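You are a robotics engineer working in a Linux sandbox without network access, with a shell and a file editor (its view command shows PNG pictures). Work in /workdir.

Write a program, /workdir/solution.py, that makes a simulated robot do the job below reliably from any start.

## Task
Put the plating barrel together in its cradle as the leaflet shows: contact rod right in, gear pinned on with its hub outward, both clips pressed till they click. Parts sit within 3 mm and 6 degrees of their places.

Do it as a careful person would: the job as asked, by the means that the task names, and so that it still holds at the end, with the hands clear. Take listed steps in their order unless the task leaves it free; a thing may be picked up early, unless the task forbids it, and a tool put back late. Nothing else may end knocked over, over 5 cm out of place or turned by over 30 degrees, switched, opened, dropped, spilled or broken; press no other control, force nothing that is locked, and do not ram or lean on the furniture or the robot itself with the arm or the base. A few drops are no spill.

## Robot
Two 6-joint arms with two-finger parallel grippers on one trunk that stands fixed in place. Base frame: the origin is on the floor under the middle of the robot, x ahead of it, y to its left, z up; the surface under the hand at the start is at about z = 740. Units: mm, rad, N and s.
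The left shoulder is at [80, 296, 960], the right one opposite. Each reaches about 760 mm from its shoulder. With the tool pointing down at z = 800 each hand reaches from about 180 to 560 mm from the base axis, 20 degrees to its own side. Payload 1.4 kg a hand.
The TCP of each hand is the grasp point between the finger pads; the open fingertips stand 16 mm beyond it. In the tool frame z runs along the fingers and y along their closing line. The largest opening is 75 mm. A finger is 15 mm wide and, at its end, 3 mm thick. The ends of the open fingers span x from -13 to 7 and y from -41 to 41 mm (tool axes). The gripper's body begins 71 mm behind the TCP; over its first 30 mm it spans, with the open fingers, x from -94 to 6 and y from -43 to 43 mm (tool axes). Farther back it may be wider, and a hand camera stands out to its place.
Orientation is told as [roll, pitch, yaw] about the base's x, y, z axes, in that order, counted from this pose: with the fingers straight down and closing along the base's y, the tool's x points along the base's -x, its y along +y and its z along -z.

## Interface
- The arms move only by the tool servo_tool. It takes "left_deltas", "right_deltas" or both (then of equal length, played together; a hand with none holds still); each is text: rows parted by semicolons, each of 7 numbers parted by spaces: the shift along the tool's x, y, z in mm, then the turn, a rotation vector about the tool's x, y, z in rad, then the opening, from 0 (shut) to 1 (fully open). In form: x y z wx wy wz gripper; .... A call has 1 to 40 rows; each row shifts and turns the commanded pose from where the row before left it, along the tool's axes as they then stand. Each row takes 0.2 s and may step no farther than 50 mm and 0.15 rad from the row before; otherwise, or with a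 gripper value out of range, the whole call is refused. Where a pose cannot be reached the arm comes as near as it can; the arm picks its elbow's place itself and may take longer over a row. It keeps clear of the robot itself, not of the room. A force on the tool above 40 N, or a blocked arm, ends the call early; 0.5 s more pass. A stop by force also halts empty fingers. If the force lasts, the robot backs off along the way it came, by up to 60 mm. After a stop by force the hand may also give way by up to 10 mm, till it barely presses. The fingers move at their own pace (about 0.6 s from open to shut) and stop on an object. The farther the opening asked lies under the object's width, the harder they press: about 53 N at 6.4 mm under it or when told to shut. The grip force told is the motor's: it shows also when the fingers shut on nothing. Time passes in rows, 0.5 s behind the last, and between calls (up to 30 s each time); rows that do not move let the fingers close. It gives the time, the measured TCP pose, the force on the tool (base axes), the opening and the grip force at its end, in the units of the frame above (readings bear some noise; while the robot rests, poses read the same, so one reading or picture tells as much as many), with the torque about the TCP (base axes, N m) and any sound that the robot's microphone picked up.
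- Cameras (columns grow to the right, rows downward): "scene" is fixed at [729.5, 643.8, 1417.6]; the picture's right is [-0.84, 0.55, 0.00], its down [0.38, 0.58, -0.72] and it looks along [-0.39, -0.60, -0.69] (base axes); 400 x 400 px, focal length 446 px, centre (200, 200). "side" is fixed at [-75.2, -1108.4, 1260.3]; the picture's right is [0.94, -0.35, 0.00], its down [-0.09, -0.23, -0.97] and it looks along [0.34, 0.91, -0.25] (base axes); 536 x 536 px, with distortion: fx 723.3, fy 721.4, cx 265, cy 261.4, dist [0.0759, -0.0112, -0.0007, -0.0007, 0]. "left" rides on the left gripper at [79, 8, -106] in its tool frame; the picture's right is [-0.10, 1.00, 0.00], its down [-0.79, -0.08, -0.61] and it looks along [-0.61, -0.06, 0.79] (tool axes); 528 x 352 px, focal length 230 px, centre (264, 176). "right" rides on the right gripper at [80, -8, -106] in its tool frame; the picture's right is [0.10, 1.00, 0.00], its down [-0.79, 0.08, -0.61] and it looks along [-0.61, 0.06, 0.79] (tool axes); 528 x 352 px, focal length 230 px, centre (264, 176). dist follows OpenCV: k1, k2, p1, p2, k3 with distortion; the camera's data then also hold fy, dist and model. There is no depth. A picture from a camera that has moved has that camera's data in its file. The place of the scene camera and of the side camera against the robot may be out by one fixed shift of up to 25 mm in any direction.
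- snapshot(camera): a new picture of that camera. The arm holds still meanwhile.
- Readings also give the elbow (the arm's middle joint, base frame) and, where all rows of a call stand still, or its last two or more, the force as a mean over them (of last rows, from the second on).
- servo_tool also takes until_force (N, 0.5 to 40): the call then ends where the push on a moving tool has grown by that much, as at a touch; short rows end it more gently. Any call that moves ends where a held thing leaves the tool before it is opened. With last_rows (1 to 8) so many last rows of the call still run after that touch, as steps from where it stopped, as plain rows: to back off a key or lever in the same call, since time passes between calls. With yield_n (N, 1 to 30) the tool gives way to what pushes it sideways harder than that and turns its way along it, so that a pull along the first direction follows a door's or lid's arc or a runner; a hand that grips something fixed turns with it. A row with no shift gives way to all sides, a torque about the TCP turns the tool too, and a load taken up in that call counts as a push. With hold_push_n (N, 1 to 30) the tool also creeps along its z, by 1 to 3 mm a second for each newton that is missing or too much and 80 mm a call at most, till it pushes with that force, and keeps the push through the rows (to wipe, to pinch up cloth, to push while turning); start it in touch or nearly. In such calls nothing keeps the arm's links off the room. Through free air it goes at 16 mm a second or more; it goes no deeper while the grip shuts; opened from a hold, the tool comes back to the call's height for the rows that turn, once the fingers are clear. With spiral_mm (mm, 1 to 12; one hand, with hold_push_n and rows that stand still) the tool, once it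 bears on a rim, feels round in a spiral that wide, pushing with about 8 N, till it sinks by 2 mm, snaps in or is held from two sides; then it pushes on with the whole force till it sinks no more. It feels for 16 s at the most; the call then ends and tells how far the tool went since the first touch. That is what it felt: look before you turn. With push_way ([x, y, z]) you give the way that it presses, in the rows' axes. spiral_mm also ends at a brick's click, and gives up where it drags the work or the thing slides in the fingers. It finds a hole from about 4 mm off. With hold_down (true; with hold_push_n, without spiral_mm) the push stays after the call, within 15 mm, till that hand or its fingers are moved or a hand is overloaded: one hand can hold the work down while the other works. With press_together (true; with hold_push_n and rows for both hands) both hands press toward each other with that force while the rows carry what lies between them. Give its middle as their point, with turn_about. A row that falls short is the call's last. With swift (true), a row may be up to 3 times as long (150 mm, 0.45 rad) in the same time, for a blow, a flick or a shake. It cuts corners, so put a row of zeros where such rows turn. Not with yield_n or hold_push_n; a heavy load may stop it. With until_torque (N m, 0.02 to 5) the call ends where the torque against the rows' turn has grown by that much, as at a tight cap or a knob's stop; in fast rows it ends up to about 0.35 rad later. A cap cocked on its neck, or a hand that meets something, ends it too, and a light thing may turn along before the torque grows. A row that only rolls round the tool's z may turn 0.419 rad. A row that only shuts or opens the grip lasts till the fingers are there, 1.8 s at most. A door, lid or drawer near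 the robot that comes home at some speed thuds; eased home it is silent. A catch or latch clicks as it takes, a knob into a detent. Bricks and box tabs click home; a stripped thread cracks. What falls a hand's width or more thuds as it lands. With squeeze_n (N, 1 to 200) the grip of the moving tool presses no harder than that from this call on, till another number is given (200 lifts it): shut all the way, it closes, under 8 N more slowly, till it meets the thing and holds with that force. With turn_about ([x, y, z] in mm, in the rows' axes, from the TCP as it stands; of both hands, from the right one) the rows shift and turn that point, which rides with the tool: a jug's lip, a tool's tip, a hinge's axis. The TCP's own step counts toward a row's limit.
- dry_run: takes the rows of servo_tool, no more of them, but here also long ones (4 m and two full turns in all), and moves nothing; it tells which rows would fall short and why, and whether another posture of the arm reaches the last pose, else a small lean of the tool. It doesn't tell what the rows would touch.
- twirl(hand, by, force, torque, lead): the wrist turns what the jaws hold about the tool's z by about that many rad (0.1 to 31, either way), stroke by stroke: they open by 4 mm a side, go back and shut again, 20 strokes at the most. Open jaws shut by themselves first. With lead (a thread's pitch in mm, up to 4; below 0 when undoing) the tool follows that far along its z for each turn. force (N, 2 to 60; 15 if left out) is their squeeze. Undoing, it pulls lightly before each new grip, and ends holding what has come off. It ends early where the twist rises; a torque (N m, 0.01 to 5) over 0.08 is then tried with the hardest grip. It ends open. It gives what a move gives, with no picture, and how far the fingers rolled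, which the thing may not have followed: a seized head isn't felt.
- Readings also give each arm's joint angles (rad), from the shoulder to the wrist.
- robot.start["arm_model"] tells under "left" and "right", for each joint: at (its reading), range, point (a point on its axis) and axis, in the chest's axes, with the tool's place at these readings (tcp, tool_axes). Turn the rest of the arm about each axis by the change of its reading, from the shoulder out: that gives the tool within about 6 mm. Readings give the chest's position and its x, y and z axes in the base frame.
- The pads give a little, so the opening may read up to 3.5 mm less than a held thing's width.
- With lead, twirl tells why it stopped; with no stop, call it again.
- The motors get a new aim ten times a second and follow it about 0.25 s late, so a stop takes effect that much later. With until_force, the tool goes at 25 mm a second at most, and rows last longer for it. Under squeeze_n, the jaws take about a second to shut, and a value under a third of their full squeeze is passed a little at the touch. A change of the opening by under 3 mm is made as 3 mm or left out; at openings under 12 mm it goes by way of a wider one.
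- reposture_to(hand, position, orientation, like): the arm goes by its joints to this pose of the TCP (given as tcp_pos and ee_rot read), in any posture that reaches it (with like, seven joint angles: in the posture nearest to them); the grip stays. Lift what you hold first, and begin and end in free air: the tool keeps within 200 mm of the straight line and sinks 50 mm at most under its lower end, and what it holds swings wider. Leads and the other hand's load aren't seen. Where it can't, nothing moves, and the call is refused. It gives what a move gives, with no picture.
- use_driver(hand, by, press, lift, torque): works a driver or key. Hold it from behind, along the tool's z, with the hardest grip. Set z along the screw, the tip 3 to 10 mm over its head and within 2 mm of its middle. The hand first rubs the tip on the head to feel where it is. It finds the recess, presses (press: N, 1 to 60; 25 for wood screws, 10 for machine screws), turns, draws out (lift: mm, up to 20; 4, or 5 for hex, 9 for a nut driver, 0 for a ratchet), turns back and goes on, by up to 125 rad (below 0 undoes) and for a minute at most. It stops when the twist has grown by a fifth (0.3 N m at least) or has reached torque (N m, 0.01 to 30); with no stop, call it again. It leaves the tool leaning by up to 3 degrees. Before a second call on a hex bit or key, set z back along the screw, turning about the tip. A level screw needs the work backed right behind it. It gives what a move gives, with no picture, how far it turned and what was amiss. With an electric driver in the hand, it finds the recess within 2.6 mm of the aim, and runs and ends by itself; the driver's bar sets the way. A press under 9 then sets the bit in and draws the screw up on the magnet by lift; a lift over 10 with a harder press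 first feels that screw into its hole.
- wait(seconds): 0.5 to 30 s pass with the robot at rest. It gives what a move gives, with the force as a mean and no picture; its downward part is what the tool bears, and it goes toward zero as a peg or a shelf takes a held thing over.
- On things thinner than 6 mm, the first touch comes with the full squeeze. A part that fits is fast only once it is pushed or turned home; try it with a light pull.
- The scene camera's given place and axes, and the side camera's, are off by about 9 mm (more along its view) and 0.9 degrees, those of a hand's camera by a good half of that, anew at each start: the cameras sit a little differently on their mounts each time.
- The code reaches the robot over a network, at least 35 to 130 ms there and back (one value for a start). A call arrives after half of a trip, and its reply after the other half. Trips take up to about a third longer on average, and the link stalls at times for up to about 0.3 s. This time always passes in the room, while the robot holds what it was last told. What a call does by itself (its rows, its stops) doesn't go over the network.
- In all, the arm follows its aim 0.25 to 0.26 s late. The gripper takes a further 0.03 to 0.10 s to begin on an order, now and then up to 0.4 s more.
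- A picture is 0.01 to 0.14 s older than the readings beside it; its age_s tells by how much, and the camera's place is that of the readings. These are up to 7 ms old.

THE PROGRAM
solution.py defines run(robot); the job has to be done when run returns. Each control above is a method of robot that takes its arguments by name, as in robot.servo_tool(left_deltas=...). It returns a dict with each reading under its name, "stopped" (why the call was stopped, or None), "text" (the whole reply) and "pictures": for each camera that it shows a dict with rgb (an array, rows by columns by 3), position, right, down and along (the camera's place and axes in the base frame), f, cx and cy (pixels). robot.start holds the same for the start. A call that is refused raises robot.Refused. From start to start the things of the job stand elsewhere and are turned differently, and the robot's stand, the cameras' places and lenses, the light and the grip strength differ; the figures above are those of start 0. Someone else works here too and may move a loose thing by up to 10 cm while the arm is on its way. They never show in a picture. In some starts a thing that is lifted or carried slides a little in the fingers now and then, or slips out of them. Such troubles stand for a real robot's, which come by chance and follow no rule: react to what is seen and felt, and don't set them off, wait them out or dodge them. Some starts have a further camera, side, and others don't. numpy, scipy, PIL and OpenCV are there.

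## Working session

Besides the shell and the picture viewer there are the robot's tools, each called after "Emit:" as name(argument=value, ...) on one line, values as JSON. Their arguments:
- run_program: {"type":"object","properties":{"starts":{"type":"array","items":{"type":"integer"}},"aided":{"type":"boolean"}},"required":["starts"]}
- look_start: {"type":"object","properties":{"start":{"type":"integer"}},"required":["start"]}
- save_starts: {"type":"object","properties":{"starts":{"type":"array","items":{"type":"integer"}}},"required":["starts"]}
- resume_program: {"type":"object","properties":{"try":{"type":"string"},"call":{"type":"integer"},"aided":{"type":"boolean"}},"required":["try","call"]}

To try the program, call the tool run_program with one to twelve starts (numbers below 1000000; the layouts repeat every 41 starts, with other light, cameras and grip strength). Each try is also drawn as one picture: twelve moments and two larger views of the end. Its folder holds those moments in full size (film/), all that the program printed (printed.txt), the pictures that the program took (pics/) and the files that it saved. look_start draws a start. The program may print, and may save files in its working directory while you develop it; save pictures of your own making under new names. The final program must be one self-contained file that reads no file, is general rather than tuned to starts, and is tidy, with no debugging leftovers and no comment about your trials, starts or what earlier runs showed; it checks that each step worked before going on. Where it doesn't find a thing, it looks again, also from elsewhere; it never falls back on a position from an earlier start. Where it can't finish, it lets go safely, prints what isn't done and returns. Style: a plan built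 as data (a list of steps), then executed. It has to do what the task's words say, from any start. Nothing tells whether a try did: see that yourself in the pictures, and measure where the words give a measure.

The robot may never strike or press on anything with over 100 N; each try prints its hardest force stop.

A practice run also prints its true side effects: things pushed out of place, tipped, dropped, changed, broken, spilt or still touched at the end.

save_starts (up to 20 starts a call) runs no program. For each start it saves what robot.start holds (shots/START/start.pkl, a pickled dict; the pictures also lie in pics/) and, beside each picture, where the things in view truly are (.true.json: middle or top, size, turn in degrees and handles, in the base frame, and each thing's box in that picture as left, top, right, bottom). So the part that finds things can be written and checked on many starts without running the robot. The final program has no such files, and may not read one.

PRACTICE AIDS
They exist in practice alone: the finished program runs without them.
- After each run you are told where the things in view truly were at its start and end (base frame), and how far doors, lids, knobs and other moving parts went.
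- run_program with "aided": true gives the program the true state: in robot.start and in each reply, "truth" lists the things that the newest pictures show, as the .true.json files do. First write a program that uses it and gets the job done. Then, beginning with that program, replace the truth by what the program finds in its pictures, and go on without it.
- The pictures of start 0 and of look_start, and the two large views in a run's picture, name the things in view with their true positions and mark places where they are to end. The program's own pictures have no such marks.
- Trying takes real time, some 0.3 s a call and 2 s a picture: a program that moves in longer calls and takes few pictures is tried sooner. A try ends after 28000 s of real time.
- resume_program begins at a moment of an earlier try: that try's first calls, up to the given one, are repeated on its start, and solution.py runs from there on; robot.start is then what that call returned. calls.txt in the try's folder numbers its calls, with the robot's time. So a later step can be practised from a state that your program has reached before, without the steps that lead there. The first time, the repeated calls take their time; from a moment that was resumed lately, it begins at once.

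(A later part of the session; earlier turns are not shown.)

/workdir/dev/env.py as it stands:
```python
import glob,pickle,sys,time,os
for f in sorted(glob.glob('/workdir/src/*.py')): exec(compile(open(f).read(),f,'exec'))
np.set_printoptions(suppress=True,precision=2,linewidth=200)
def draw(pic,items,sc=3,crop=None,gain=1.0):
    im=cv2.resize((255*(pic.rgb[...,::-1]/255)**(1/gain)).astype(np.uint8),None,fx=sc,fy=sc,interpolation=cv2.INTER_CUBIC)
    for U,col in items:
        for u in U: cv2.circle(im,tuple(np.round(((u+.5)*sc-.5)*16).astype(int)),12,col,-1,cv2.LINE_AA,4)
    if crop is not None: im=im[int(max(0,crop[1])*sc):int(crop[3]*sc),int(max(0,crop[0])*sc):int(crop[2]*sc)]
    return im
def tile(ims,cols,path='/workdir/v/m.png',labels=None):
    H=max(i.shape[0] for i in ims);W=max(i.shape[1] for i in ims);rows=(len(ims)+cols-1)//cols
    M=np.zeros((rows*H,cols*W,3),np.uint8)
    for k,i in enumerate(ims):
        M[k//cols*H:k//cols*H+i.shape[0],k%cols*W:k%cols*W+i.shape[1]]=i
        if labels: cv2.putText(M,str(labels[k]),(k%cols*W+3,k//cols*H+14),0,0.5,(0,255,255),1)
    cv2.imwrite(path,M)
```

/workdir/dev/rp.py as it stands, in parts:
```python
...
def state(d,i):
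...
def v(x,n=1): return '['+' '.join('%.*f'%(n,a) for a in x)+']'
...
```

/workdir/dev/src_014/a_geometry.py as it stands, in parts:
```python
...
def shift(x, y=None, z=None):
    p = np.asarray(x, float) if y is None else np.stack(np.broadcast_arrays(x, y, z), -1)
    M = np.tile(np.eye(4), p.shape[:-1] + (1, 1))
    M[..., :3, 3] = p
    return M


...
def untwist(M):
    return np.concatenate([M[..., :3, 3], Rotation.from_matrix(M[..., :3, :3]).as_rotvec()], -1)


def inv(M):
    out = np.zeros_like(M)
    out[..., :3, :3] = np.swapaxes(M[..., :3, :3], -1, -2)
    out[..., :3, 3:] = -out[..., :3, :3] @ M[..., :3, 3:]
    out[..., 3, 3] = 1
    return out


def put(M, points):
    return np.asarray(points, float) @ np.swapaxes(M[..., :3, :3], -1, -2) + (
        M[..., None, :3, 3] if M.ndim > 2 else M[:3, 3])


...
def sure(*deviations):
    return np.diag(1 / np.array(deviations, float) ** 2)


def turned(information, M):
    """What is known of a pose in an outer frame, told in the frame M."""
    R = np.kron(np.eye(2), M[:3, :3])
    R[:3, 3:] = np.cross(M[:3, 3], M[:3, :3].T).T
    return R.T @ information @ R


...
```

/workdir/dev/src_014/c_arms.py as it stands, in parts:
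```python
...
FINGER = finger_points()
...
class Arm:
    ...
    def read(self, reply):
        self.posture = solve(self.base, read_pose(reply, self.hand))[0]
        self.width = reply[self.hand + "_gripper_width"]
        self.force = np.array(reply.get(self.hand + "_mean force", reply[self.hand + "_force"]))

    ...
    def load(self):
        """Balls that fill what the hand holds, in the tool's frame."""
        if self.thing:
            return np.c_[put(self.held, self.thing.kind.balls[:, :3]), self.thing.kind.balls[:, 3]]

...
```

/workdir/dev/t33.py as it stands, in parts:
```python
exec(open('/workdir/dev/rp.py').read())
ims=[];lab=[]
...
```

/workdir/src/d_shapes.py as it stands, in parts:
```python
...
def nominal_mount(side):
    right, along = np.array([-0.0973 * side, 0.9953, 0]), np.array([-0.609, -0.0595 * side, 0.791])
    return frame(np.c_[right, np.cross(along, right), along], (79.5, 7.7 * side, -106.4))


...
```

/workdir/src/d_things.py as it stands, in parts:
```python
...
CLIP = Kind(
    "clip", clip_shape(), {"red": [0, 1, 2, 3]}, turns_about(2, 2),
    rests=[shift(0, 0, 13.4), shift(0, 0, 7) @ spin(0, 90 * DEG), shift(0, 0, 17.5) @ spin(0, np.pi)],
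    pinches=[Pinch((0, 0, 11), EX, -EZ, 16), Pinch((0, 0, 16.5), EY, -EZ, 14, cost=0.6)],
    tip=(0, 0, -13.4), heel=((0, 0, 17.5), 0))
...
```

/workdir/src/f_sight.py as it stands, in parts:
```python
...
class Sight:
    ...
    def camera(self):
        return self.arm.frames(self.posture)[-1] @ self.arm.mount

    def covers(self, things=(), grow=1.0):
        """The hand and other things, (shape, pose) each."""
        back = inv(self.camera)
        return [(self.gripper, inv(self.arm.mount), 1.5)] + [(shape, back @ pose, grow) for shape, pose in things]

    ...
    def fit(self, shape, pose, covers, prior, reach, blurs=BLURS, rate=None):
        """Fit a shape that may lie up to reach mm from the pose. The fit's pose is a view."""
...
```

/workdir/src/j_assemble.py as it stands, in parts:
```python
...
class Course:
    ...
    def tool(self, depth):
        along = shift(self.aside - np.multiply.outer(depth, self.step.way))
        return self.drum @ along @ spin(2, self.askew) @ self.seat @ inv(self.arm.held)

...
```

View /workdir/v/m.png

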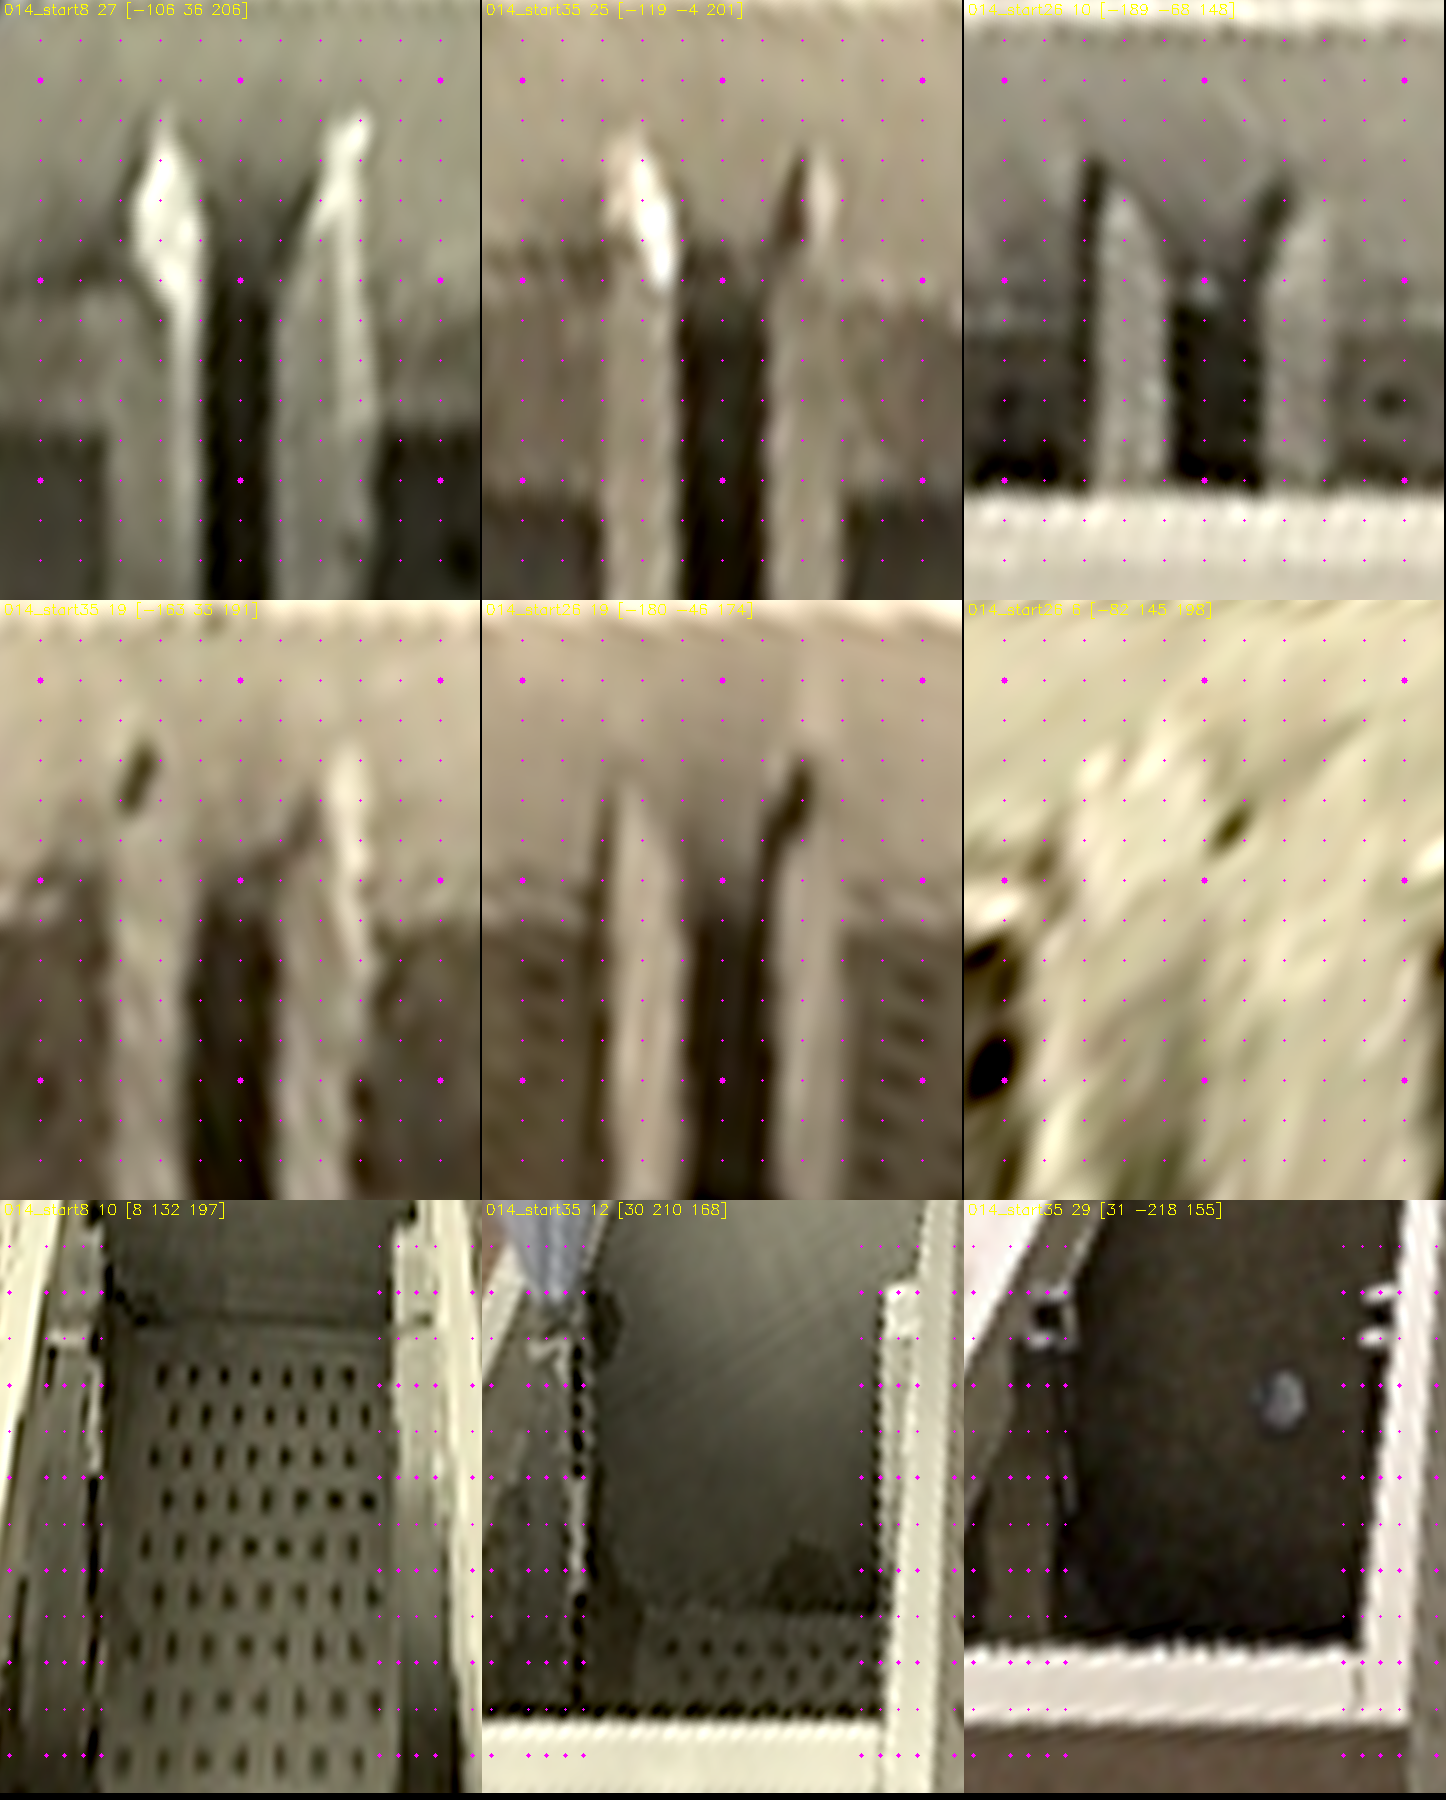

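```bash
cd /workdir && for s in 14 2 9 1 3 5; do echo == $s; sed -n '/STEP 1/,$p' runs/015_start$s/trace.txt | grep "STEP\|advance\|push\|TROUBLE\|inspect\|press\|choose" | cut -c1-215 | awk '/STEP/{print $1,$2,$4;next} /choose/{print "   ",$4,$5,$7,$9,$11;next} /advance True/{print "    adv ok";next} /inspect/{print "   ",$3,$4,$6,$7,$8,$9;next} {$1="";$2="";print "   ",$0}' | head -75; done
```

```text
== 14
101 234s 1
    left direct 1.9 18 30
    adv ok
      push True -3:-0.9[-0.3 1.6]F4 -6:-1.5[0.1 -1.0]F4 -10:-2.2[-0.4 -2.7]F6 -13:-2.7[-0.8 -3.3]F9 -17:-3.1[-0.9 -4.6]F10
    inspect True 0.43 [-0.1 1.1 -0.4]
161 338s 2
    right direct 1.7 26 42
      advance False 36:36.9[-0.0 0.4]F1 34:34.8[-1.1 -1.0]F1 32:33.0[-0.7 -0.9]F3 29:30.8[-0.3 -0.0]F3 26:30.3[-0.2 0.1]F6 24:29.9[-0.3 0.1]F8
    adv ok
      push True -2:0.7[-1.0 -1.2]F2 -5:-3.4[-1.0 -1.5]F2 -9:-4.3[-0.5 -1.2]F6 -12:-5.3[-0.7 -1.8]F9
    inspect True 0.47 [0.0 0.3 0.0]
210 435s 3
    right detour 0.8 19 30
    right direct 1.3 13 30
    adv ok
      push True -3:-0.6[-0.1 0.4]F3 -7:-0.8[0.3 1.7]F5
    inspect True 0.59 [-0.1 0.2 0.5]
276 550s 4
    left direct 0.9 12 35
    adv ok
      push True -5:-0.4[-0.9 -0.7]F7
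    inspect True 0.45 [-0.6 -1.0 -0.8]
315 624s 5
    right direct 2.1 14 12
    adv ok
    adv ok
      push True 4:3.6[0.1 0.2]F0 -2:-0.7[-0.1 -0.1]F4 -6:-1.6[-0.1 0.2]F6 -9:-2.6[0.2 -0.3]F12 -12:-4.1[0.2 -0.6]F15*
359 686s 6
    right direct 1.6 14 24
    adv ok
    adv ok
      push True 4:2.1[0.3 -0.2]F1 -2:0.3[0.8 -1.0]F7 -6:-0.7[2.7 -1.6]F5 -9:-2.5[1.7 -1.3]F8 -12:-4.2[1.9 -1.1]F14*
== 2
116 294s 1
    left direct 2.1 18 30
    adv ok
      push True -3:-0.7[-1.7 0.3]F1 -6:-2.6[-1.2 -1.0]F4 -10:-3.1[-1.5 -1.5]F7 -14:-3.5[-1.0 -4.1]F8 -17:-3.8[-0.6 -6.2]F10
    inspect True 0.43 [-0.1 0.8 0.1]
172 387s 2
    right direct 1.8 26 42
    adv ok
      push True -2:-1.2[0.5 0.5]F4 -6:-2.5[0.4 -0.2]F8
    inspect True 0.52 [-0.3 -0.1 -0.1]
220 496s 3
    right detour 1.9 13 30
    right direct 1.7 13 36
      advance False 25:25.5[1.2 -0.6]F6 22:24.5[1.4 0.1]F6 20:23.7[1.5 0.4]F5 17:23.5[1.6 0.7]F5
      advance False 27:25.7[0.6 -0.8]F0 24:24.8[0.3 -0.6]F2 22:24.3[0.1 0.5]F6 19:24.1[0.1 1.0]F6
      advance False 27:28.5[-3.1 3.3]F0 24:28.3[-2.4 2.1]F1 22:26.4[0.4 0.5]F1 19:24.7[0.3 0.8]F2 17:24.4[-0.1 1.2]F4
      advance False 27:31.3[-0.1 0.2]F-0 24:32.3[1.3 0.5]F1
      advance False 27:33.3[-0.2 0.0]F-1 24:32.6[-0.3 0.1]F2
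    adv ok
      push True -3:-1.0[-0.5 -0.4]F4
    inspect True 0.57 [-0.3 -0.0 -0.8]
324 673s 4
    right direct 1.9 12 12
    adv ok
      push True -2:1.3[0.2 -0.3]F5
    inspect True 0.44 [0.9 -0.2 -0.5]
357 732s 5
    right direct 1.7 14 12
    adv ok
    adv ok
      push False 4:4.1[0.7 0.5]F-1 -4:-0.3[1.6 0.0]F5 -8:-1.2[1.2 0.4]F5 -12:-2.2[0.6 0.9]F11 -15:-3.1[0.4 1.1]F18 -18:-3.9[0.0 1.7]F20 -22:-5.1[-0.9 1.5]F25
    adv ok
    adv ok
      push False 4:3.5[0.9 -0.4]F0 -4:-1.4[1.8 0.1]F2 -8:-3.1[2.1 -0.1]F10 -12:-4.0[1.9 -0.1]F14 -15:-5.1[1.7 0.1]F20 -18:-5.8[2.0 -0.2]F22 -22:-7.7[0.5 -1.2]F25
    adv ok
    adv ok
      push False 4:3.2[0.1 -0.1]F0 -4:-3.3[1.2 0.6]F1 -8:-4.5[1.5 0.6]F10 -12:-5.1[1.5 0.7]F15 -15:-6.2[1.8 0.1]F20 -18:-7.1[1.6 0.8]F23 -22:-9.0[0.1 -0.3]F25
    adv ok
    adv ok
      push False 4:4.7[-0.7 0.5]F-2 -5:-1.1[0.4 0.2]F4 -8:-1.8[0.2 -0.0]F9 -12:-2.6[-0.0 0.4]F13 -15:-3.4[-0.3 0.6]F17 -19:-4.1[-0.2 0.7]F22 -22:-5.4[-1.1 0.7]F24
    adv ok
    adv ok
      push False 4:5.7[0.8 0.1]F-1 -6:-1.0[2.0 -0.5]F3 -9:-2.5[2.4 -0.3]F10 -13:-3.4[2.2 0.3]F11 -16:-4.1[1.9 0.0]F18 -20:-5.1[1.7 0.1]F22 -23:-7.0[0.2 -0.6]F25
    adv ok
    adv ok
      push False 4:2.7[0.5 -0.8]F-1 -2:0.1[-0.2 -0.7]F5 -6:-0.9[-0.1 0.1]F7 -9:-1.7[-0.6 0.3]F12 -12:-2.7[-0.9 0.9]F16 -16:-3.4[-1.3 1.2]F21 -20:-4.5[-1.2 1.0]F24
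    adv ok
    adv ok
      push False 4:4.4[0.5 -0.4]F-2 -10:0.4[-1.0 0.0]F11 -13:-0.7[-1.2 0.3]F19 -16:-1.1[-1.3 0.4]F22 -20:-3.0[-2.1 0.1]F25
    adv ok
    adv ok
      push True 4:3.5[0.0 -0.1]F-2 -4:0.3[-0.2 -0.3]F5 -8:-1.1[0.2 -0.5]F8 -12:-1.9[0.3 -0.5]F11 -15:-3.1[0.0 -0.7]F18*
540 960s 6
    right direct 1.6 14 24
    adv ok
    adv ok
      push True 4:4.6[2.1 1.1]F2 -2:-0.4[0.2 -0.7]F4 -6:-1.2[-0.2 -0.3]F11 -9:-2.8[0.9 -0.7]F14*
== 9
110 272s 1
    left direct 1.0 6 21
    adv ok
    inspect True 0.29 [0.0 56.6 -0.1]
      press
    adv ok
      push True 1:-0.4[0.4 3.1]F1 -3:-2.5[0.3 3.1]F4 -6:-3.4[1.7 2.8]F6 -10:-4.6[1.4 2.8]F10 -13:-5.7[2.0 2.6]F14
    inspect True 0.57 [-0.3 1.0 -0.2]
182 378s 2
    right direct 1.8 26 42
    adv ok
      push True -0:0.4[-0.6 0.1]F-0 -4:-2.2[-0.6 0.1]F2 -7:-3.1[0.2 -0.2]F5 -11:-4.0[-0.2 -0.0]F9
    inspect True 0.49 [0.0 -0.2 -0.0]
224 453s 3
    right detour -0.2 23 42
    right direct 1.7 13 36
    adv ok
      push True -2:-1.1[-0.4 0.8]F2 -5:-1.5[-0.2 1.6]F4 -9:-1.8[-0.3 3.3]F5
    inspect True 0.42 [-0.0 0.0 0.2]
287 554s 4
    right direct 0.6 32 36
    adv ok
      push True 0:0.4[-0.3 0.5]F0 -4:-1.1[0.5 -0.8]F6
    inspect True 0.38 [0.1 0.1 -0.3]
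319 606s 5
    right direct 1.2 14 31
      advance False 15:14.6[-0.3 -0.8]F1 12:14.3[0.9 0.4]F1 10:12.6[0.8 0.2]F8
      advance False 16:18.8[0.7 0.4]F1 14:12.1[-3.4 -2.2]F0 11:12.8[-0.2 -0.6]F-1 9:12.3[-0.8 0.4]F2 6:11.6[-0.4 0.1]F6
    adv ok
    adv ok
      push True 4:2.8[-0.9 0.8]F-0 -2:-0.1[-0.6 0.4]F6 -6:-1.1[-0.5 0.3]F9 -9:-2.2[-0.5 0.0]F11 -12:-3.5[-0.8 -0.5]F14*
374 682s 6
    right detour 0.7 16 24
    left direct 0.7 14 36
    adv ok
    adv ok
      push True 4:4.6[-0.2 0.8]F-2 -7:-0.6[0.1 2.6]F11 -11:-1.4[0.3 2.5]F15 -14:-2.8[-0.1 2.8]F17*
== 1
289 448s 1
    left direct 1.0 6 21
    adv ok
    inspect True 0.56 [0.0 45.8 -1.0]
      press
    adv ok
      push True -2:-1.5[0.5 2.6]F2 -5:-3.5[-0.3 1.5]F7 -9:-5.2[-0.0 2.3]F10 -12:-6.4[-0.0 2.2]F15
    inspect True 0.48 [1.1 0.9 0.3]
361 583s 2
    right direct 1.4 26 -36
    adv ok
      push True -1:-0.3[1.0 0.8]F2 -4:-2.1[0.9 -0.8]F6 -8:-3.5[1.0 -1.4]F12
    inspect True 0.37 [0.0 -0.6 0.0]
402 655s 3
    right direct 1.0 13 36
    adv ok
      push True -3:-0.4[0.1 1.3]F3 -7:-0.6[-0.7 1.8]F4
    inspect True 0.52 [-0.2 -0.0 0.7]
440 724s 4
    left direct 1.9 12 12
    adv ok
      push True -5:-0.5[0.4 -0.2]F9
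    inspect True 0.37 [0.1 -1.5 -1.0]
477 786s 5
    left direct 1.0 16 24
    adv ok
    adv ok
      push True 4:4.8[0.8 -0.2]F1 -5:0.1[0.2 -1.5]F6 -8:-0.6[0.2 -2.0]F9 -12:-1.7[-0.4 -3.1]F12 -15:-2.8[-0.6 -2.9]F16*
525 862s 6
    right detour 2.5 16 12
      TROUBLE Trouble('the fingers met something above the clip')
    right detour 2.5 16 17
      TROUBLE Trouble('the fingers met something above the clip')
    right detour 2.5 16 11
      TROUBLE Trouble('the fingers met something above the clip')
    right detour 2.5 16 12
      TROUBLE Trouble('the fingers met something above the clip')
    right detour 2.5 16 12
      TROUBLE Trouble('the fingers met something above the clip')
    right detour 2.5 16 12
      TROUBLE Trouble('the fingers met something above the clip')
    right detour 2.5 16 18
      TROUBLE Trouble('the fingers met something above the clip')
    right detour 2.5 16 11
      TROUBLE Trouble('the fingers met something above the clip')
== 3
122 217s 1
    left direct 1.6 18 24
    adv ok
      push True -2:0.5[-1.8 -1.4]F4 -6:-0.1[-2.3 -3.5]F6 -9:-0.7[-2.9 -5.5]F7 -13:-0.9[-3.4 -7.4]F8 -16:-1.3[-3.7 -9.7]F9
    inspect True 0.43 [0.7 1.1 -0.2]
182 316s 2
    right direct 1.1 26 -36
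    adv ok
      push True -4:-0.1[0.1 -0.3]F3 -7:-0.8[-0.4 -0.6]F6 -10:-1.5[-1.0 -0.6]F9
    inspect True 0.31 [0.5 -0.7 -0.2]
228 394s 3
    right direct 1.7 13 36
    adv ok
      push True -1:0.3[-0.7 -0.4]F2 -5:-0.7[-0.9 0.1]F4 -8:-1.0[-1.3 0.5]F5
    inspect True 0.50 [-0.5 0.3 0.1]
267 456s 4
    left direct 2.0 12 11
    adv ok
      push True -5:-0.1[-0.5 -0.4]F2 -8:-0.7[-0.1 0.4]F11
    inspect True 0.40 [-1.0 -0.8 0.1]
306 515s 5
    left direct 2.0 14 11
    adv ok
    adv ok
      push True 4:3.6[0.1 0.5]F-1 -4:-0.1[-0.3 0.6]F11 -8:-1.7[-0.4 0.7]F15*
356 591s 6
    left direct 0.9 14 29
    adv ok
    adv ok
      push True 4:4.9[0.4 -0.2]F-0 -5:0.5[-0.0 0.2]F12 -8:-1.4[-0.3 0.9]F19*
== 5
113 227s 1
    left direct 1.9 18 30
    adv ok
      push True -3:-1.0[0.0 1.2]F2 -6:-1.8[-0.1 -0.6]F7 -10:-2.0[0.2 -3.1]F9 -14:-2.3[0.3 -5.6]F10 -17:-2.4[0.8 -8.0]F11
    inspect True 0.48 [-0.2 0.9 -0.7]
174 325s 2
    right direct 1.5 26 -36
    adv ok
      push True -4:-1.2[-0.3 0.1]F3 -7:-2.4[-0.5 -0.1]F7
    inspect True 0.43 [-0.4 -0.5 -0.2]
217 391s 3
    right direct 0.7 13 36
    adv ok
      push True -2:0.2[-0.5 0.0]F1 -5:-2.0[-1.0 0.9]F2 -9:-2.3[-1.4 2.0]F4
    inspect True 0.51 [-0.1 0.1 -0.1]
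256 452s 4
    right direct 1.9 12 18
      advance False 8:10.4[-0.3 -0.4]F0 6:10.0[-0.1 -0.6]F-1 4:8.1[-0.2 -0.9]F1 1:6.3[0.5 -0.8]F-1 -2:4.4[0.1 -0.4]F4
      advance False 8:11.3[0.9 0.7]F1 5:8.5[-0.9 -1.5]F1 3:7.2[0.2 -0.4]F0 0:4.6[-0.4 -0.2]F1 -2:4.1[-0.0 -0.8]F9
    adv ok
      push True
    inspect False 0.25 [1.0 0.1 1.0]
    inspect True 0.28 [0.5 0.2 1.3]
308 529s 5
    right direct 2.1 14 11
      advance False 15:17.0[1.5 0.7]F2 12:13.8[0.1 0.7]F-0 10:11.6[0.1 0.6]F1 7:10.3[0.9 -0.6]F2 5:7.4[0.4 0.1]F1 2:6.4[0.2 -0.2]F9 -0:6.0[-0.0 -0.3]F12
      advance False 10:11.5[1.1 0.5]F1 7:9.6[0.1 -0.6]F2 5:7.0[-0.2 -0.1]F2 2:6.1[-0.4 -0.3]F10
    adv ok
      advance False -1:3.0[1.9 -2.2]F28
      push False 4:7.2[2.4 -1.1]F26
      advance False 6:6.1[2.3 1.6]F16 4:5.4[1.9 2.1]F19
      advance False 6:6.2[3.4 3.0]F17 3:5.8[3.7 2.7]F19
      advance False 15:16.0[-0.6 -0.2]F1 12:13.5[-0.9 -0.7]F6 10:13.1[-1.0 -0.1]F1 7:12.4[-0.5 -0.1]F8
      advance False 16:14.3[-1.4 -2.8]F0 13:13.7[-1.1 -1.6]F-1 11:13.0[-0.3 -0.2]F2 8:12.5[-0.1 -0.4]F8
      advance False 16:14.9[-0.7 -1.5]F1 13:14.8[0.0 -0.6]F-1 11:13.1[1.6 0.6]F1 8:11.9[1.8 0.5]F9
      advance False 15:15.6[-0.6 -0.6]F1 13:13.5[-2.3 -2.1]F2 10:12.8[0.3 0.0]F0 8:12.3[0.3 -0.1]F9
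      advance False 15:15.4[0.0 -1.5]F0 13:13.7[-0.9 -1.3]F3 10:13.2[-1.2 -0.9]F6 8:12.4[-0.4 -1.5]F4 5:11.8[-0.3 -0.3]F8
      advance False 15:14.4[-1.4 -0.4]F1 13:14.0[-1.1 -0.7]F-1 10:13.2[-0.6 -0.4]F6 8:12.4[-1.3 -0.2]F10
      advance False 15:16.0[0.1 -0.4]F0 13:15.5[-1.2 0.4]F1 10:13.6[-1.1 0.5]F1 8:12.6[-0.4 -0.3]F4
      advance False 15:18.2[-0.7 -0.9]F1 13:16.9[-0.1 -1.0]F2 10:13.9[-0.5 -0.2]F1 8:12.7[-0.3 -0.0]F6
      advance False 15:19.0[-0.6 1.9]F0 13:14.4[-1.7 -1.5]F1 10:13.1[-1.2 -2.0]F1 8:12.7[-1.1 -1.6]F3 5:12.0[-0.4 -1.0]F11
    adv ok
    adv ok
      push True 4:6.0[0.1 0.7]F-1 -4:-0.5[-1.3 -0.1]F1 -7:-1.7[-1.2 -0.3]F9 -11:-2.7[-1.0 -0.1]F13 -14:-4.1[-1.1 -0.3]F17*
470 757s 6
    right direct 1.6 16 24
    adv ok
    adv ok
      push None 4:4.3[-0.0 0.0]F0 -7:-0.6[0.2 0.8]F7 -10:-1.3[-0.1 1.2]F12 -14:-2.2[-0.7 1.8]F13 -18:-3.5[-1.8 2.7]F16
      TROUBLE Trouble('the right arm stopped short (stopped in row 2 (right hand): the force on the tool passed its limit at 40 N (the readings are from after the stop); the commanded pose is now the measured on
    right direct 1.6 16 24
    adv ok
    adv ok
      push True 4:3.3[-0.0 -0.1]F-2 -4:-0.1[0.3 -0.2]F7 -8:-0.5[-0.3 0.1]F9 -12:-1.5[0.1 0.2]F12 -15:-2.8[0.1 -0.4]F15*
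```

```bash
cd /workdir && export OMP_NUM_THREADS=1 && sed -n '/STEP 6/,$p' runs/015_start1/trace.txt | cut -c1-200 | head -16; python - <<'E'
import pickle,numpy as np
L=pickle.load(open('/workdir/runs/015_start1/log.pkl','rb'))
for i,(n,kw,r) in enumerate(L['log']):
    if 528<i<552:
        print(i,n[:5],r.get('right_tcp_pos'),r.get('right_force'),r.get('right_gripper_width'),r.get('right_joint angles'))
E
sed -n '/STEP 5/,/STEP 6/p' runs/015_start2/trace.txt | grep -v advance | cut -c1-170 | head -40
```

```text
525  862s STEP 6 clip at the rod's end
528  874s locate clip 0.43 [50 -311 -53] [12.2  2.2 -0.1]
528  874s choose right detour merit 2.5 width 16 lean 12 spot cpu 75
530  885s  pregrasp q 0.48 [-1.5 -1.0 -0.3][-0.0 0.2 0.4] [13.7  1.2 -0.5]
536  891s  lower 5.8 miss [0.6 -0.1 -5.8] F [-8 -1 6]
536  891s TROUBLE Trouble('the fingers met something above the clip')
540  899s locate clip 0.41 [52 -314 -53] [13.7 -0.   0. ]
540  899s choose right detour merit 2.5 width 16 lean 17 spot cpu 80
542  909s  pregrasp q 0.45 [1.1 -0.2 -0.7][-0.3 -0.1 -0.1] [13.5  1.1 -0.7]
548  916s  lower 6.9 miss [-0.6 0.3 -6.9] F [-2 0 4]
548  916s TROUBLE Trouble('the fingers met something above the clip')
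552  926s locate clip 0.52 [51 -314 -54] [12.9 -0.7 -0.9]
552  926s choose right detour merit 2.5 width 16 lean 11 spot cpu 85
554  937s  pregrasp q 0.49 [0.7 -2.1 0.1][-0.3 0.0 0.5] [14.5  0.9 -0.7]
560  944s  lower 6.2 miss [0.3 -0.4 -6.2] F [-3 0 6]
560  944s TROUBLE Trouble('the fingers met something above the clip')
529 snaps None None None None
530 servo [545.9, -212.3, 786.9] [-0.7, -0.7, 0.5] 27.2 [0.178, 1.101, 0.0, 0.904, 0.998, 1.515, -0.202]
531 servo [545.7, -212.1, 785.6] [0.0, 0.9, 1.5] 27.2 [0.18, 1.1, 0.0, 0.911, 0.99, 1.515, -0.211]
532 servo [545.7, -212.1, 785.1] [1.1, 0.4, 1.3] 27.2 [0.18, 1.1, 0.0, 0.913, 0.988, 1.515, -0.211]
533 servo [545.5, -212.4, 777.8] [-4.8, -0.9, 0.7] 27.2 [0.178, 1.112, 0.0, 0.92, 0.972, 1.515, -0.213]
534 servo [544.9, -212.7, 772.0] [-4.3, -0.7, 1.3] 27.2 [0.18, 1.117, 0.0, 0.934, 0.953, 1.517, -0.213]
535 servo [544.8, -212.5, 770.8] [-7.5, -1.1, 6.0] 27.2 [0.18, 1.121, 0.0, 0.932, 0.955, 1.518, -0.213]
536 wait [544.9, -212.5, 770.8] [-6.2, -1.0, 6.7] 27.2 [0.18, 1.121, 0.0, 0.93, 0.955, 1.518, -0.213]
537 servo [545.9, -212.7, 800.2] [0.3, -0.5, -2.4] 27.2 [0.18, 1.089, 0.0, 0.874, 1.04, 1.518, -0.215]
538 servo [531.9, -172.1, 828.8] [-1.5, -0.4, 2.3] 75.0 [0.442, 0.972, 0.0, 1.072, 0.99, 1.892, -0.93]
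539 snaps None None None None
540 servo [546.2, -216.1, 808.5] [0.6, 1.0, 1.6] 75.0 [0.169, 0.948, 0.0, 1.11, 0.848, 1.508, -0.22]
541 snaps None None None None
542 servo [545.3, -215.0, 783.1] [0.2, 0.4, 1.1] 27.2 [0.169, 0.979, 0.0, 1.155, 0.77, 1.501, -0.218]
543 servo [545.2, -213.9, 782.5] [-2.5, -0.3, 1.3] 27.2 [0.171, 0.979, 0.0, 1.159, 0.766, 1.501, -0.215]
544 servo [543.8, -213.3, 780.4] [4.8, -0.1, -0.8] 27.2 [0.171, 0.976, 0.0, 1.173, 0.754, 1.497, -0.209]
545 servo [545.5, -213.2, 777.4] [-0.3, -0.8, 1.4] 27.2 [0.171, 0.981, 0.0, 1.178, 0.738, 1.497, -0.209]
546 servo [544.9, -213.0, 771.8] [-1.6, -1.1, 1.6] 27.2 [0.171, 0.993, 0.0, 1.178, 0.731, 1.494, -0.209]
547 servo [545.2, -213.1, 769.8] [-2.5, 0.2, 4.5] 27.2 [0.169, 0.997, 0.0, 1.178, 0.728, 1.494, -0.209]
548 wait [545.3, -213.1, 769.7] [-1.6, -0.8, 4.4] 27.2 [0.169, 0.997, 0.0, 1.178, 0.728, 1.494, -0.209]
549 servo [545.9, -212.5, 799.4] [0.3, -0.6, -2.4] 27.2 [0.171, 0.955, 0.0, 1.136, 0.808, 1.494, -0.209]
550 servo [516.0, -277.9, 798.2] [-1.0, 0.4, 2.1] 75.0 [-0.206, 0.955, 0.0, 1.323, 0.881, 1.08, 1.213]
551 snaps None None None None
357  732s STEP 5 clip at the gear's end
360  744s locate clip 0.44 [-1 -177 -54] [-6.8  1.4 -1.1]
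360  744s choose right direct merit 1.7 width 14 lean 12 spot cpu 73
362  748s  pregrasp q 0.44 [-1.1 0.4 0.4][0.3 -0.2 -0.4] [-6.6  0.3 -0.6]
368  755s  lower 1.3 miss [-1.0 0.5 -1.3] F [-1 0 2]
369  756s  grip 0 -> 13.1
373  767s   move 25:23.8[0.1 -1.8]F-1 x2 aside [0.0 0.0 0.0] trim [-0.1 1.3 2.2]
374  767s  held 0.51 tip [-1.5 0.7 2.0] turn [0.3 2.1 -0.1] w 13.1
374  767s  drum 0.57/132 door 0.41 mouth [-1.2 4.7 1.5] [0.1 -0.0 -0.1]
377  771s   move 19:19.5[-0.4 0.0]F-1 x3 aside [0.0 0.0 0.0] trim [0.7 1.1 3.3]
378  771s  drum 0.60/124 door 0.40 mouth [-1.1 3.9 1.5] [0.2 0.1 -0.3]
383  777s   move 17:19.9[2.9 2.3]F-2 x5 aside [0.0 0.0 0.0] trim [0.8 1.3 3.3]
392  785s  held 0.51 tip [-0.2 -0.1 0.4] turn [0.5 -0.2 -0.1] w 13.1
392  785s  drum 0.49/121 door 0.39 mouth [-1.1 2.9 0.2] [0.3 -0.1 -0.4]
405  800s  push False 4:4.1[0.7 0.5]F-1 -4:-0.3[1.6 0.0]F5 -8:-1.2[1.2 0.4]F5 -12:-2.2[0.6 0.9]F11 -15:-3.1[0.4 1.1]F18 -18:-3.9[0.0 1.7]F20 -22:-5.1[-0.9 1.5]F25
407  802s   move 6:8.9[-1.3 0.1]F-1 x2 aside [0.0 1.4 0.0] trim [-2.1 -0.2 3.0]
411  806s  held 0.51 tip [-0.1 -0.1 0.2] turn [0.1 -0.1 -0.0] w 13.1
411  806s  drum 0.46/124 door 0.39 mouth [-2.4 1.9 -0.3] [0.2 0.0 -0.3]
424  820s  push False 4:3.5[0.9 -0.4]F0 -4:-1.4[1.8 0.1]F2 -8:-3.1[2.1 -0.1]F10 -12:-4.0[1.9 -0.1]F14 -15:-5.1[1.7 0.1]F20 -18:-5.8[2.0 -0.2]F22 -22:-7.7[0.5 -1.2]F25
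426  823s   move 6:4.5[1.3 0.9]F0 x2 aside [0.0 -1.4 0.0] trim [-4.9 -0.6 0.3]
428  824s  held 0.53 tip [-0.2 0.1 0.3] turn [-0.0 -0.0 -0.1] w 13.1
428  824s  drum 0.42/125 door 0.43 mouth [-1.6 3.9 0.6] [0.1 0.1 -0.3]
441  838s  push False 4:3.2[0.1 -0.1]F0 -4:-3.3[1.2 0.6]F1 -8:-4.5[1.5 0.6]F10 -12:-5.1[1.5 0.7]F15 -15:-6.2[1.8 0.1]F20 -18:-7.1[1.6 0.8]F23 -22:-9.0[0.1 -0.3]F25
443  841s   move 6:4.6[-0.6 -0.2]F-2 x2 aside [1.4 0.0 0.0] trim [-3.7 1.7 -1.1]
445  842s  held 0.56 tip [0.2 -0.1 -0.3] turn [0.1 0.1 -0.0] w 13.1
445  842s  drum 0.43/123 door 0.42 mouth [-2.1 4.5 0.2] [0.3 0.1 -0.3]
458  857s  push False 4:4.7[-0.7 0.5]F-2 -5:-1.1[0.4 0.2]F4 -8:-1.8[0.2 -0.0]F9 -12:-2.6[-0.0 0.4]F13 -15:-3.4[-0.3 0.6]F17 -19:-4.1[-0.2 0.7]F22 -22:-5.4[-1.1 0.7]F24
460  860s   move 6:6.9[1.5 2.1]F1 x2 aside [-1.4 0.0 0.0] trim [-4.8 0.4 3.6]
463  862s  held 0.51 tip [0.0 -0.1 0.0] turn [0.2 0.0 0.1] w 13.1
463  862s  drum 0.42/124 door 0.39 mouth [-2.0 4.8 0.9] [0.4 0.1 0.0]
476  876s  push False 4:5.7[0.8 0.1]F-1 -6:-1.0[2.0 -0.5]F3 -9:-2.5[2.4 -0.3]F10 -13:-3.4[2.2 0.3]F11 -16:-4.1[1.9 0.0]F18 -20:-5.1[1.7 0.1]F22 -23:-7.0[0.2 -0.6]F25
478  879s   move 25:26.7[-5.0 -2.6]F-2 x2 aside [0.0 0.0 0.0] trim [-4.3 0.1 2.3]
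479  879s  held 0.52 tip [0.1 -0.7 0.0] turn [-0.3 0.0 0.2] w 13.1
479  879s  drum 0.44/134 door 0.32 mouth [-1.3 1.6 3.8] [0.2 1.3 -0.4]
481  887s  drum 0.56/86 door 0.42 mouth [-3.3 -1.6 -0.6] [0.1 -0.0 -0.6]
483  894s  drum 0.48/152 door 0.49 mouth [-1.7 1.6 0.1] [0.0 -0.2 0.1]
484  900s  watch 0.68/60[0.1 0.9 0.4] 0.60/82[-0.6 0.8 0.1] tip [-0.8 -0.3 6.8] turn [0.6 -0.9 -0.4]
489  906s   move 17:17.1[-0.5 0.3]F-1 x5 aside [0.0 0.0 0.0] trim [0.2 2.2 0.5]
495  911s  held 0.45 tip [1.0 0.6 4.1] turn [0.6 -1.3 -0.1] w 13.1
495  911s  drum 0.45/122 door 0.43 mouth [-0.7 4.2 1.4] [0.1 0.2 -0.2]
```

```bash
cd /workdir && export OMP_NUM_THREADS=1 && python dev/ov.py 015_start1 527 529 539 541 c2
```

```text
(no output)
```

View /workdir/v/m.png

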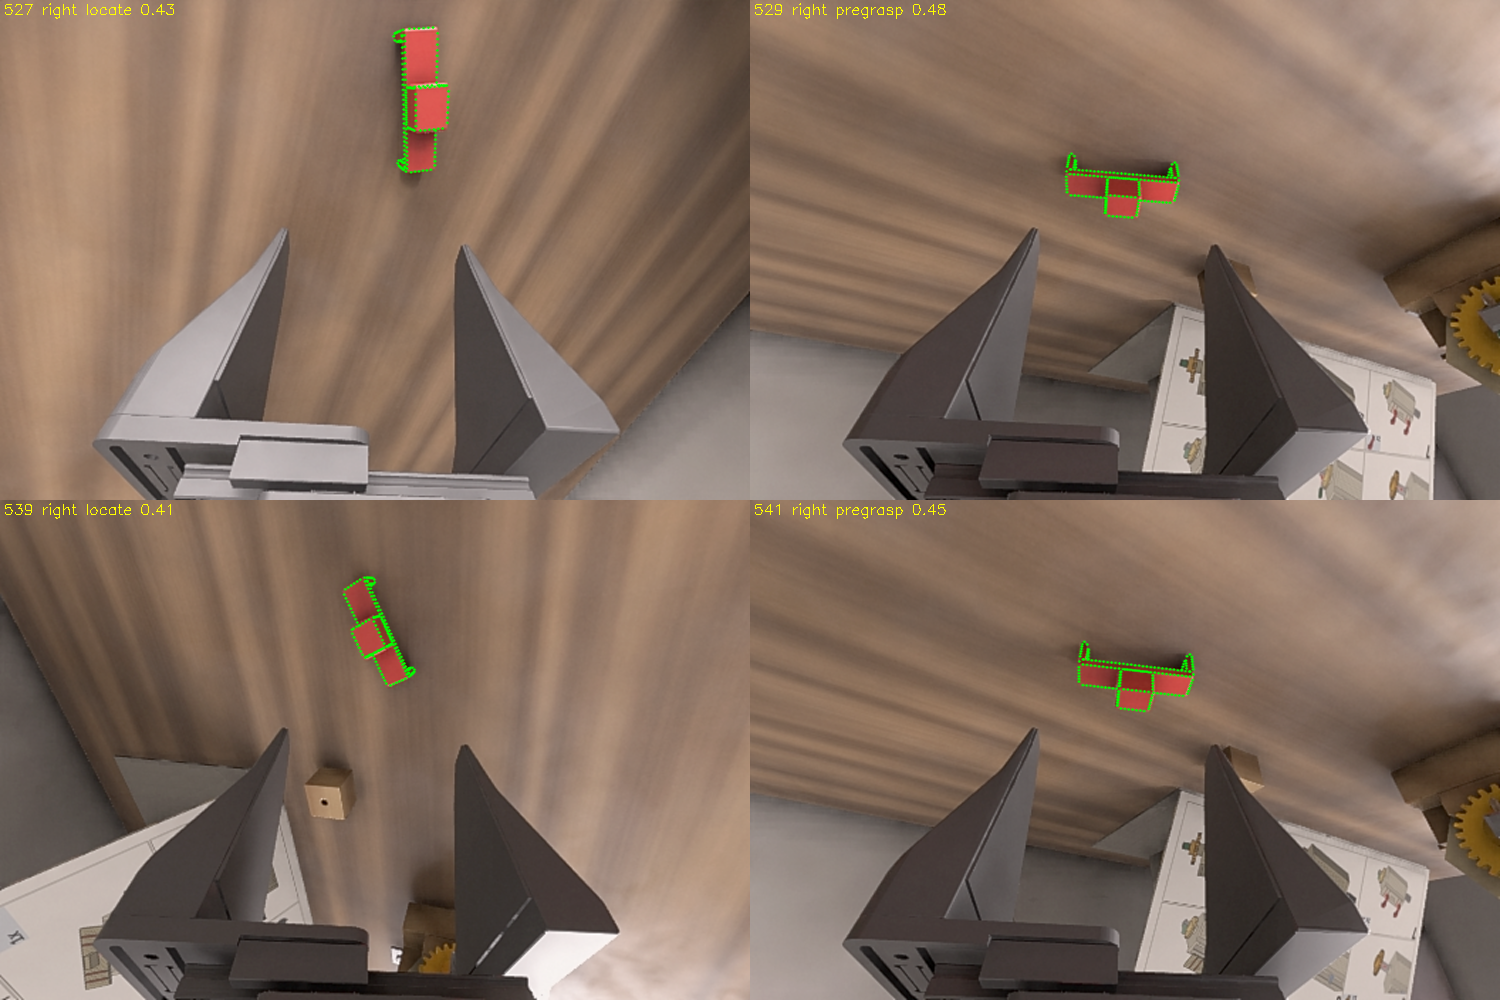

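```bash
cd /workdir && export OMP_NUM_THREADS=1 && grep -h "lower\|pregrasp" runs/015_start1/trace.txt | cut -c1-120 && cat > dev/t34.py <<'E'
exec(open('/workdir/dev/rp.py').read())
d='015_start1';L=load(d)
for i,(n,kw,r) in enumerate(L['log']):
    if i>528 and n=='wait':
        A,g=state(d,i);a=g.arm;a.read(r);T=a.tool()
        print(i,r['right_tcp_pos'],r['right_force'],'true',v(T[:3,3]),'tip z %.1f'%put(T,FINGER[:,:3])[:,2].min())
for i in (527,529,539,541,551,553):
    A,g=state(d,i);t=[t for t in A.things if t.kind is CLIP and t.state=='loose'][0];cov=g.covers()
    for pr in (0.8,3,10):
        prior=turned(sure(8,8,pr,.012,.012,.15),shift(-put(t.pose,CLIP.middle))@t.pose)
        f=g.fit(CLIP.shape,t.pose,cov,prior,8);print(i,pr,'%.2f'%f.quality,v((g.camera@f.pose)[:3,3]),end=' | ')
    print()
print(a.errors,untwist(inv(nominal_mount(-1))@a.mount))
print([t for t in L['log'][541][2]['truth'] if 'clip' in t['name']])
E
python dev/t34.py
```

```text
 43  145s  pregrasp q 0.49 [2.5 0.9 0.0][0.2 0.1 0.8] [-4.2 -5.5  0.6]
 49  151s  lower -0.3 miss [-1.2 -0.1 0.3] F [-1 -0 2]
223  350s  lower 16.5 miss [-1.6 -0.2 -16.5] F [-7 2 32]
230  362s  pregrasp q 0.46 [-0.8 1.2 0.0][0.2 0.1 0.5] [-4.6 -4.5  0.4]
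237  370s  lower 1.3 miss [-0.6 0.2 -1.3] F [-0 -0 1]
293  459s  pregrasp q 0.28 [-0.4 0.8 0.3][0.1 0.1 -0.7] [-6.3  3.5  0.4]
298  465s  lower 0.7 miss [-0.6 -0.4 -0.7] F [-0 -1 1]
366  600s  pregrasp q 0.77 [0.7 -3.0 -0.2][0.1 -0.0 -0.4] [ 8.2 -7.6 -0.4]
373  607s  lower -0.0 miss [0.0 -0.4 0.0] F [0 -1 2]
406  670s  pregrasp q 0.58 [0.0 -2.5 -1.1][-1.8 0.1 0.0] [5.9 5.2 0.2]
413  678s  lower 0.3 miss [0.5 -1.0 -0.3] F [1 0 2]
446  747s  pregrasp q 0.56 [-0.2 2.1 0.9][-0.1 0.3 -0.1] [ 1.8 -4.3 -0.6]
452  754s  lower -0.7 miss [0.0 0.4 0.7] F [-1 0 2]
483  816s  pregrasp q 0.29 [-1.1 -1.5 -0.1][0.3 -0.5 0.5] [ 5.8 -2.5 -0. ]
488  821s  lower 1.8 miss [0.1 -0.4 -1.8] F [0 -0 1]
530  885s  pregrasp q 0.48 [-1.5 -1.0 -0.3][-0.0 0.2 0.4] [13.7  1.2 -0.5]
536  891s  lower 5.8 miss [0.6 -0.1 -5.8] F [-8 -1 6]
542  909s  pregrasp q 0.45 [1.1 -0.2 -0.7][-0.3 -0.1 -0.1] [13.5  1.1 -0.7]
548  916s  lower 6.9 miss [-0.6 0.3 -6.9] F [-2 0 4]
554  937s  pregrasp q 0.49 [0.7 -2.1 0.1][-0.3 0.0 0.5] [14.5  0.9 -0.7]
560  944s  lower 6.2 miss [0.3 -0.4 -6.2] F [-3 0 6]
566  959s  pregrasp q 0.50 [-0.0 -0.4 -0.6][-0.0 -0.0 -0.1] [13.8  1.4 -0.3]
573  967s  lower 5.3 miss [0.1 0.0 -5.3] F [2 0 10]
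579  981s  pregrasp q 0.48 [-2.3 1.8 -0.6][-0.1 -0.0 -0.6] [13.9 -0.7  0.4]
584  986s  lower 5.3 miss [-0.3 0.0 -5.3] F [-0 -0 6]
590 1003s  pregrasp q 0.51 [-1.7 0.3 -0.2][0.1 -0.1 0.1] [14.4 -0.3 -0.2]
596 1009s  lower 5.4 miss [0.0 0.5 -5.4] F [-7 -1 8]
602 1028s  pregrasp q 0.47 [-2.6 0.6 -0.3][0.3 0.0 0.1] [14.1 -0.3 -0.3]
608 1035s  lower 6.3 miss [-0.5 0.0 -6.3] F [-5 -0 5]
614 1053s  pregrasp q 0.51 [-2.6 -0.3 -0.1][-0.3 -0.0 -0.5] [14.5  0.3 -0.7]
620 1060s  lower 5.7 miss [0.9 0.6 -5.7] F [-2 -1 9]
536 [544.9, -212.5, 770.8] [-6.2, -1.0, 6.7] true [554.5 -189.0 772.1] tip z 754.7
548 [545.3, -213.1, 769.7] [-1.6, -0.8, 4.4] true [555.1 -189.7 772.5] tip z 754.8
560 [545.8, -212.8, 770.7] [-3.1, -0.7, 6.3] true [555.5 -189.3 772.0] tip z 754.7
573 [545.3, -212.5, 770.3] [1.6, -0.3, 9.4] true [555.0 -189.0 771.7] tip z 754.3
584 [545.7, -214.5, 770.9] [-0.1, -1.1, 6.9] true [555.4 -190.9 772.3] tip z 754.9
596 [545.9, -214.6, 770.5] [-5.5, -0.7, 8.5] true [555.6 -191.1 771.9] tip z 754.5
608 [545.8, -214.4, 769.6] [-3.2, 0.0, 5.0] true [555.7 -191.0 772.4] tip z 754.7
620 [546.1, -214.2, 770.4] [-0.9, -0.7, 9.0] true [555.8 -190.7 771.7] tip z 754.4
527 0.8 0.43 [555.9 -186.9 752.9] | 527 3 0.44 [556.0 -186.9 752.4] | 527 10 0.45 [556.0 -186.8 752.4] | 
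529 0.8 0.48 [557.4 -187.9 752.5] | 529 3 0.48 [557.7 -187.7 752.0] | 529 10 0.49 [557.8 -187.7 752.0] | 
539 0.8 0.41 [557.5 -189.2 753.0] | 539 3 0.43 [557.0 -189.3 754.2] | 539 10 0.43 [556.9 -189.3 754.5] | 
541 0.8 0.45 [557.2 -188.0 752.3] | 541 3 0.46 [557.5 -187.8 751.9] | 541 10 0.46 [557.6 -187.8 751.9] | 
551 0.8 0.52 [556.6 -189.8 752.1] | 551 3 0.53 [556.7 -189.7 752.0] | 551 10 0.53 [556.7 -189.7 751.9] | 
553 0.8 0.49 [558.2 -188.2 752.3] | 553 3 0.48 [558.0 -188.4 752.5] | 553 10 0.48 [558.0 -188.4 752.5] | 
[-1.53  1.62  0.2  -0.   -0.01  0.    0.04  0.01 -0.01 -0.06 -0.   -0.01 -0.    0.   -0.    0.    0.   -0.  ] [ -1.15 -10.35   0.72  -0.     0.01  -0.01]
[{'name': 'door clip', 'centre': [495.0, 55.0, 867.0], 'size': [14.0, 58.0, 31.0], 'yaw': 90.0, 'tilt': 0, 'foot_top_z': [851.0, 882.0]}, {'name': 'door clip', 'centre': [547.0, -211.0, 755.0], 'size': [14.0, 58.0, 31.0], 'yaw': -159.0, 'tilt': 0, 'foot_top_z': [740.0, 771.0]}]
```

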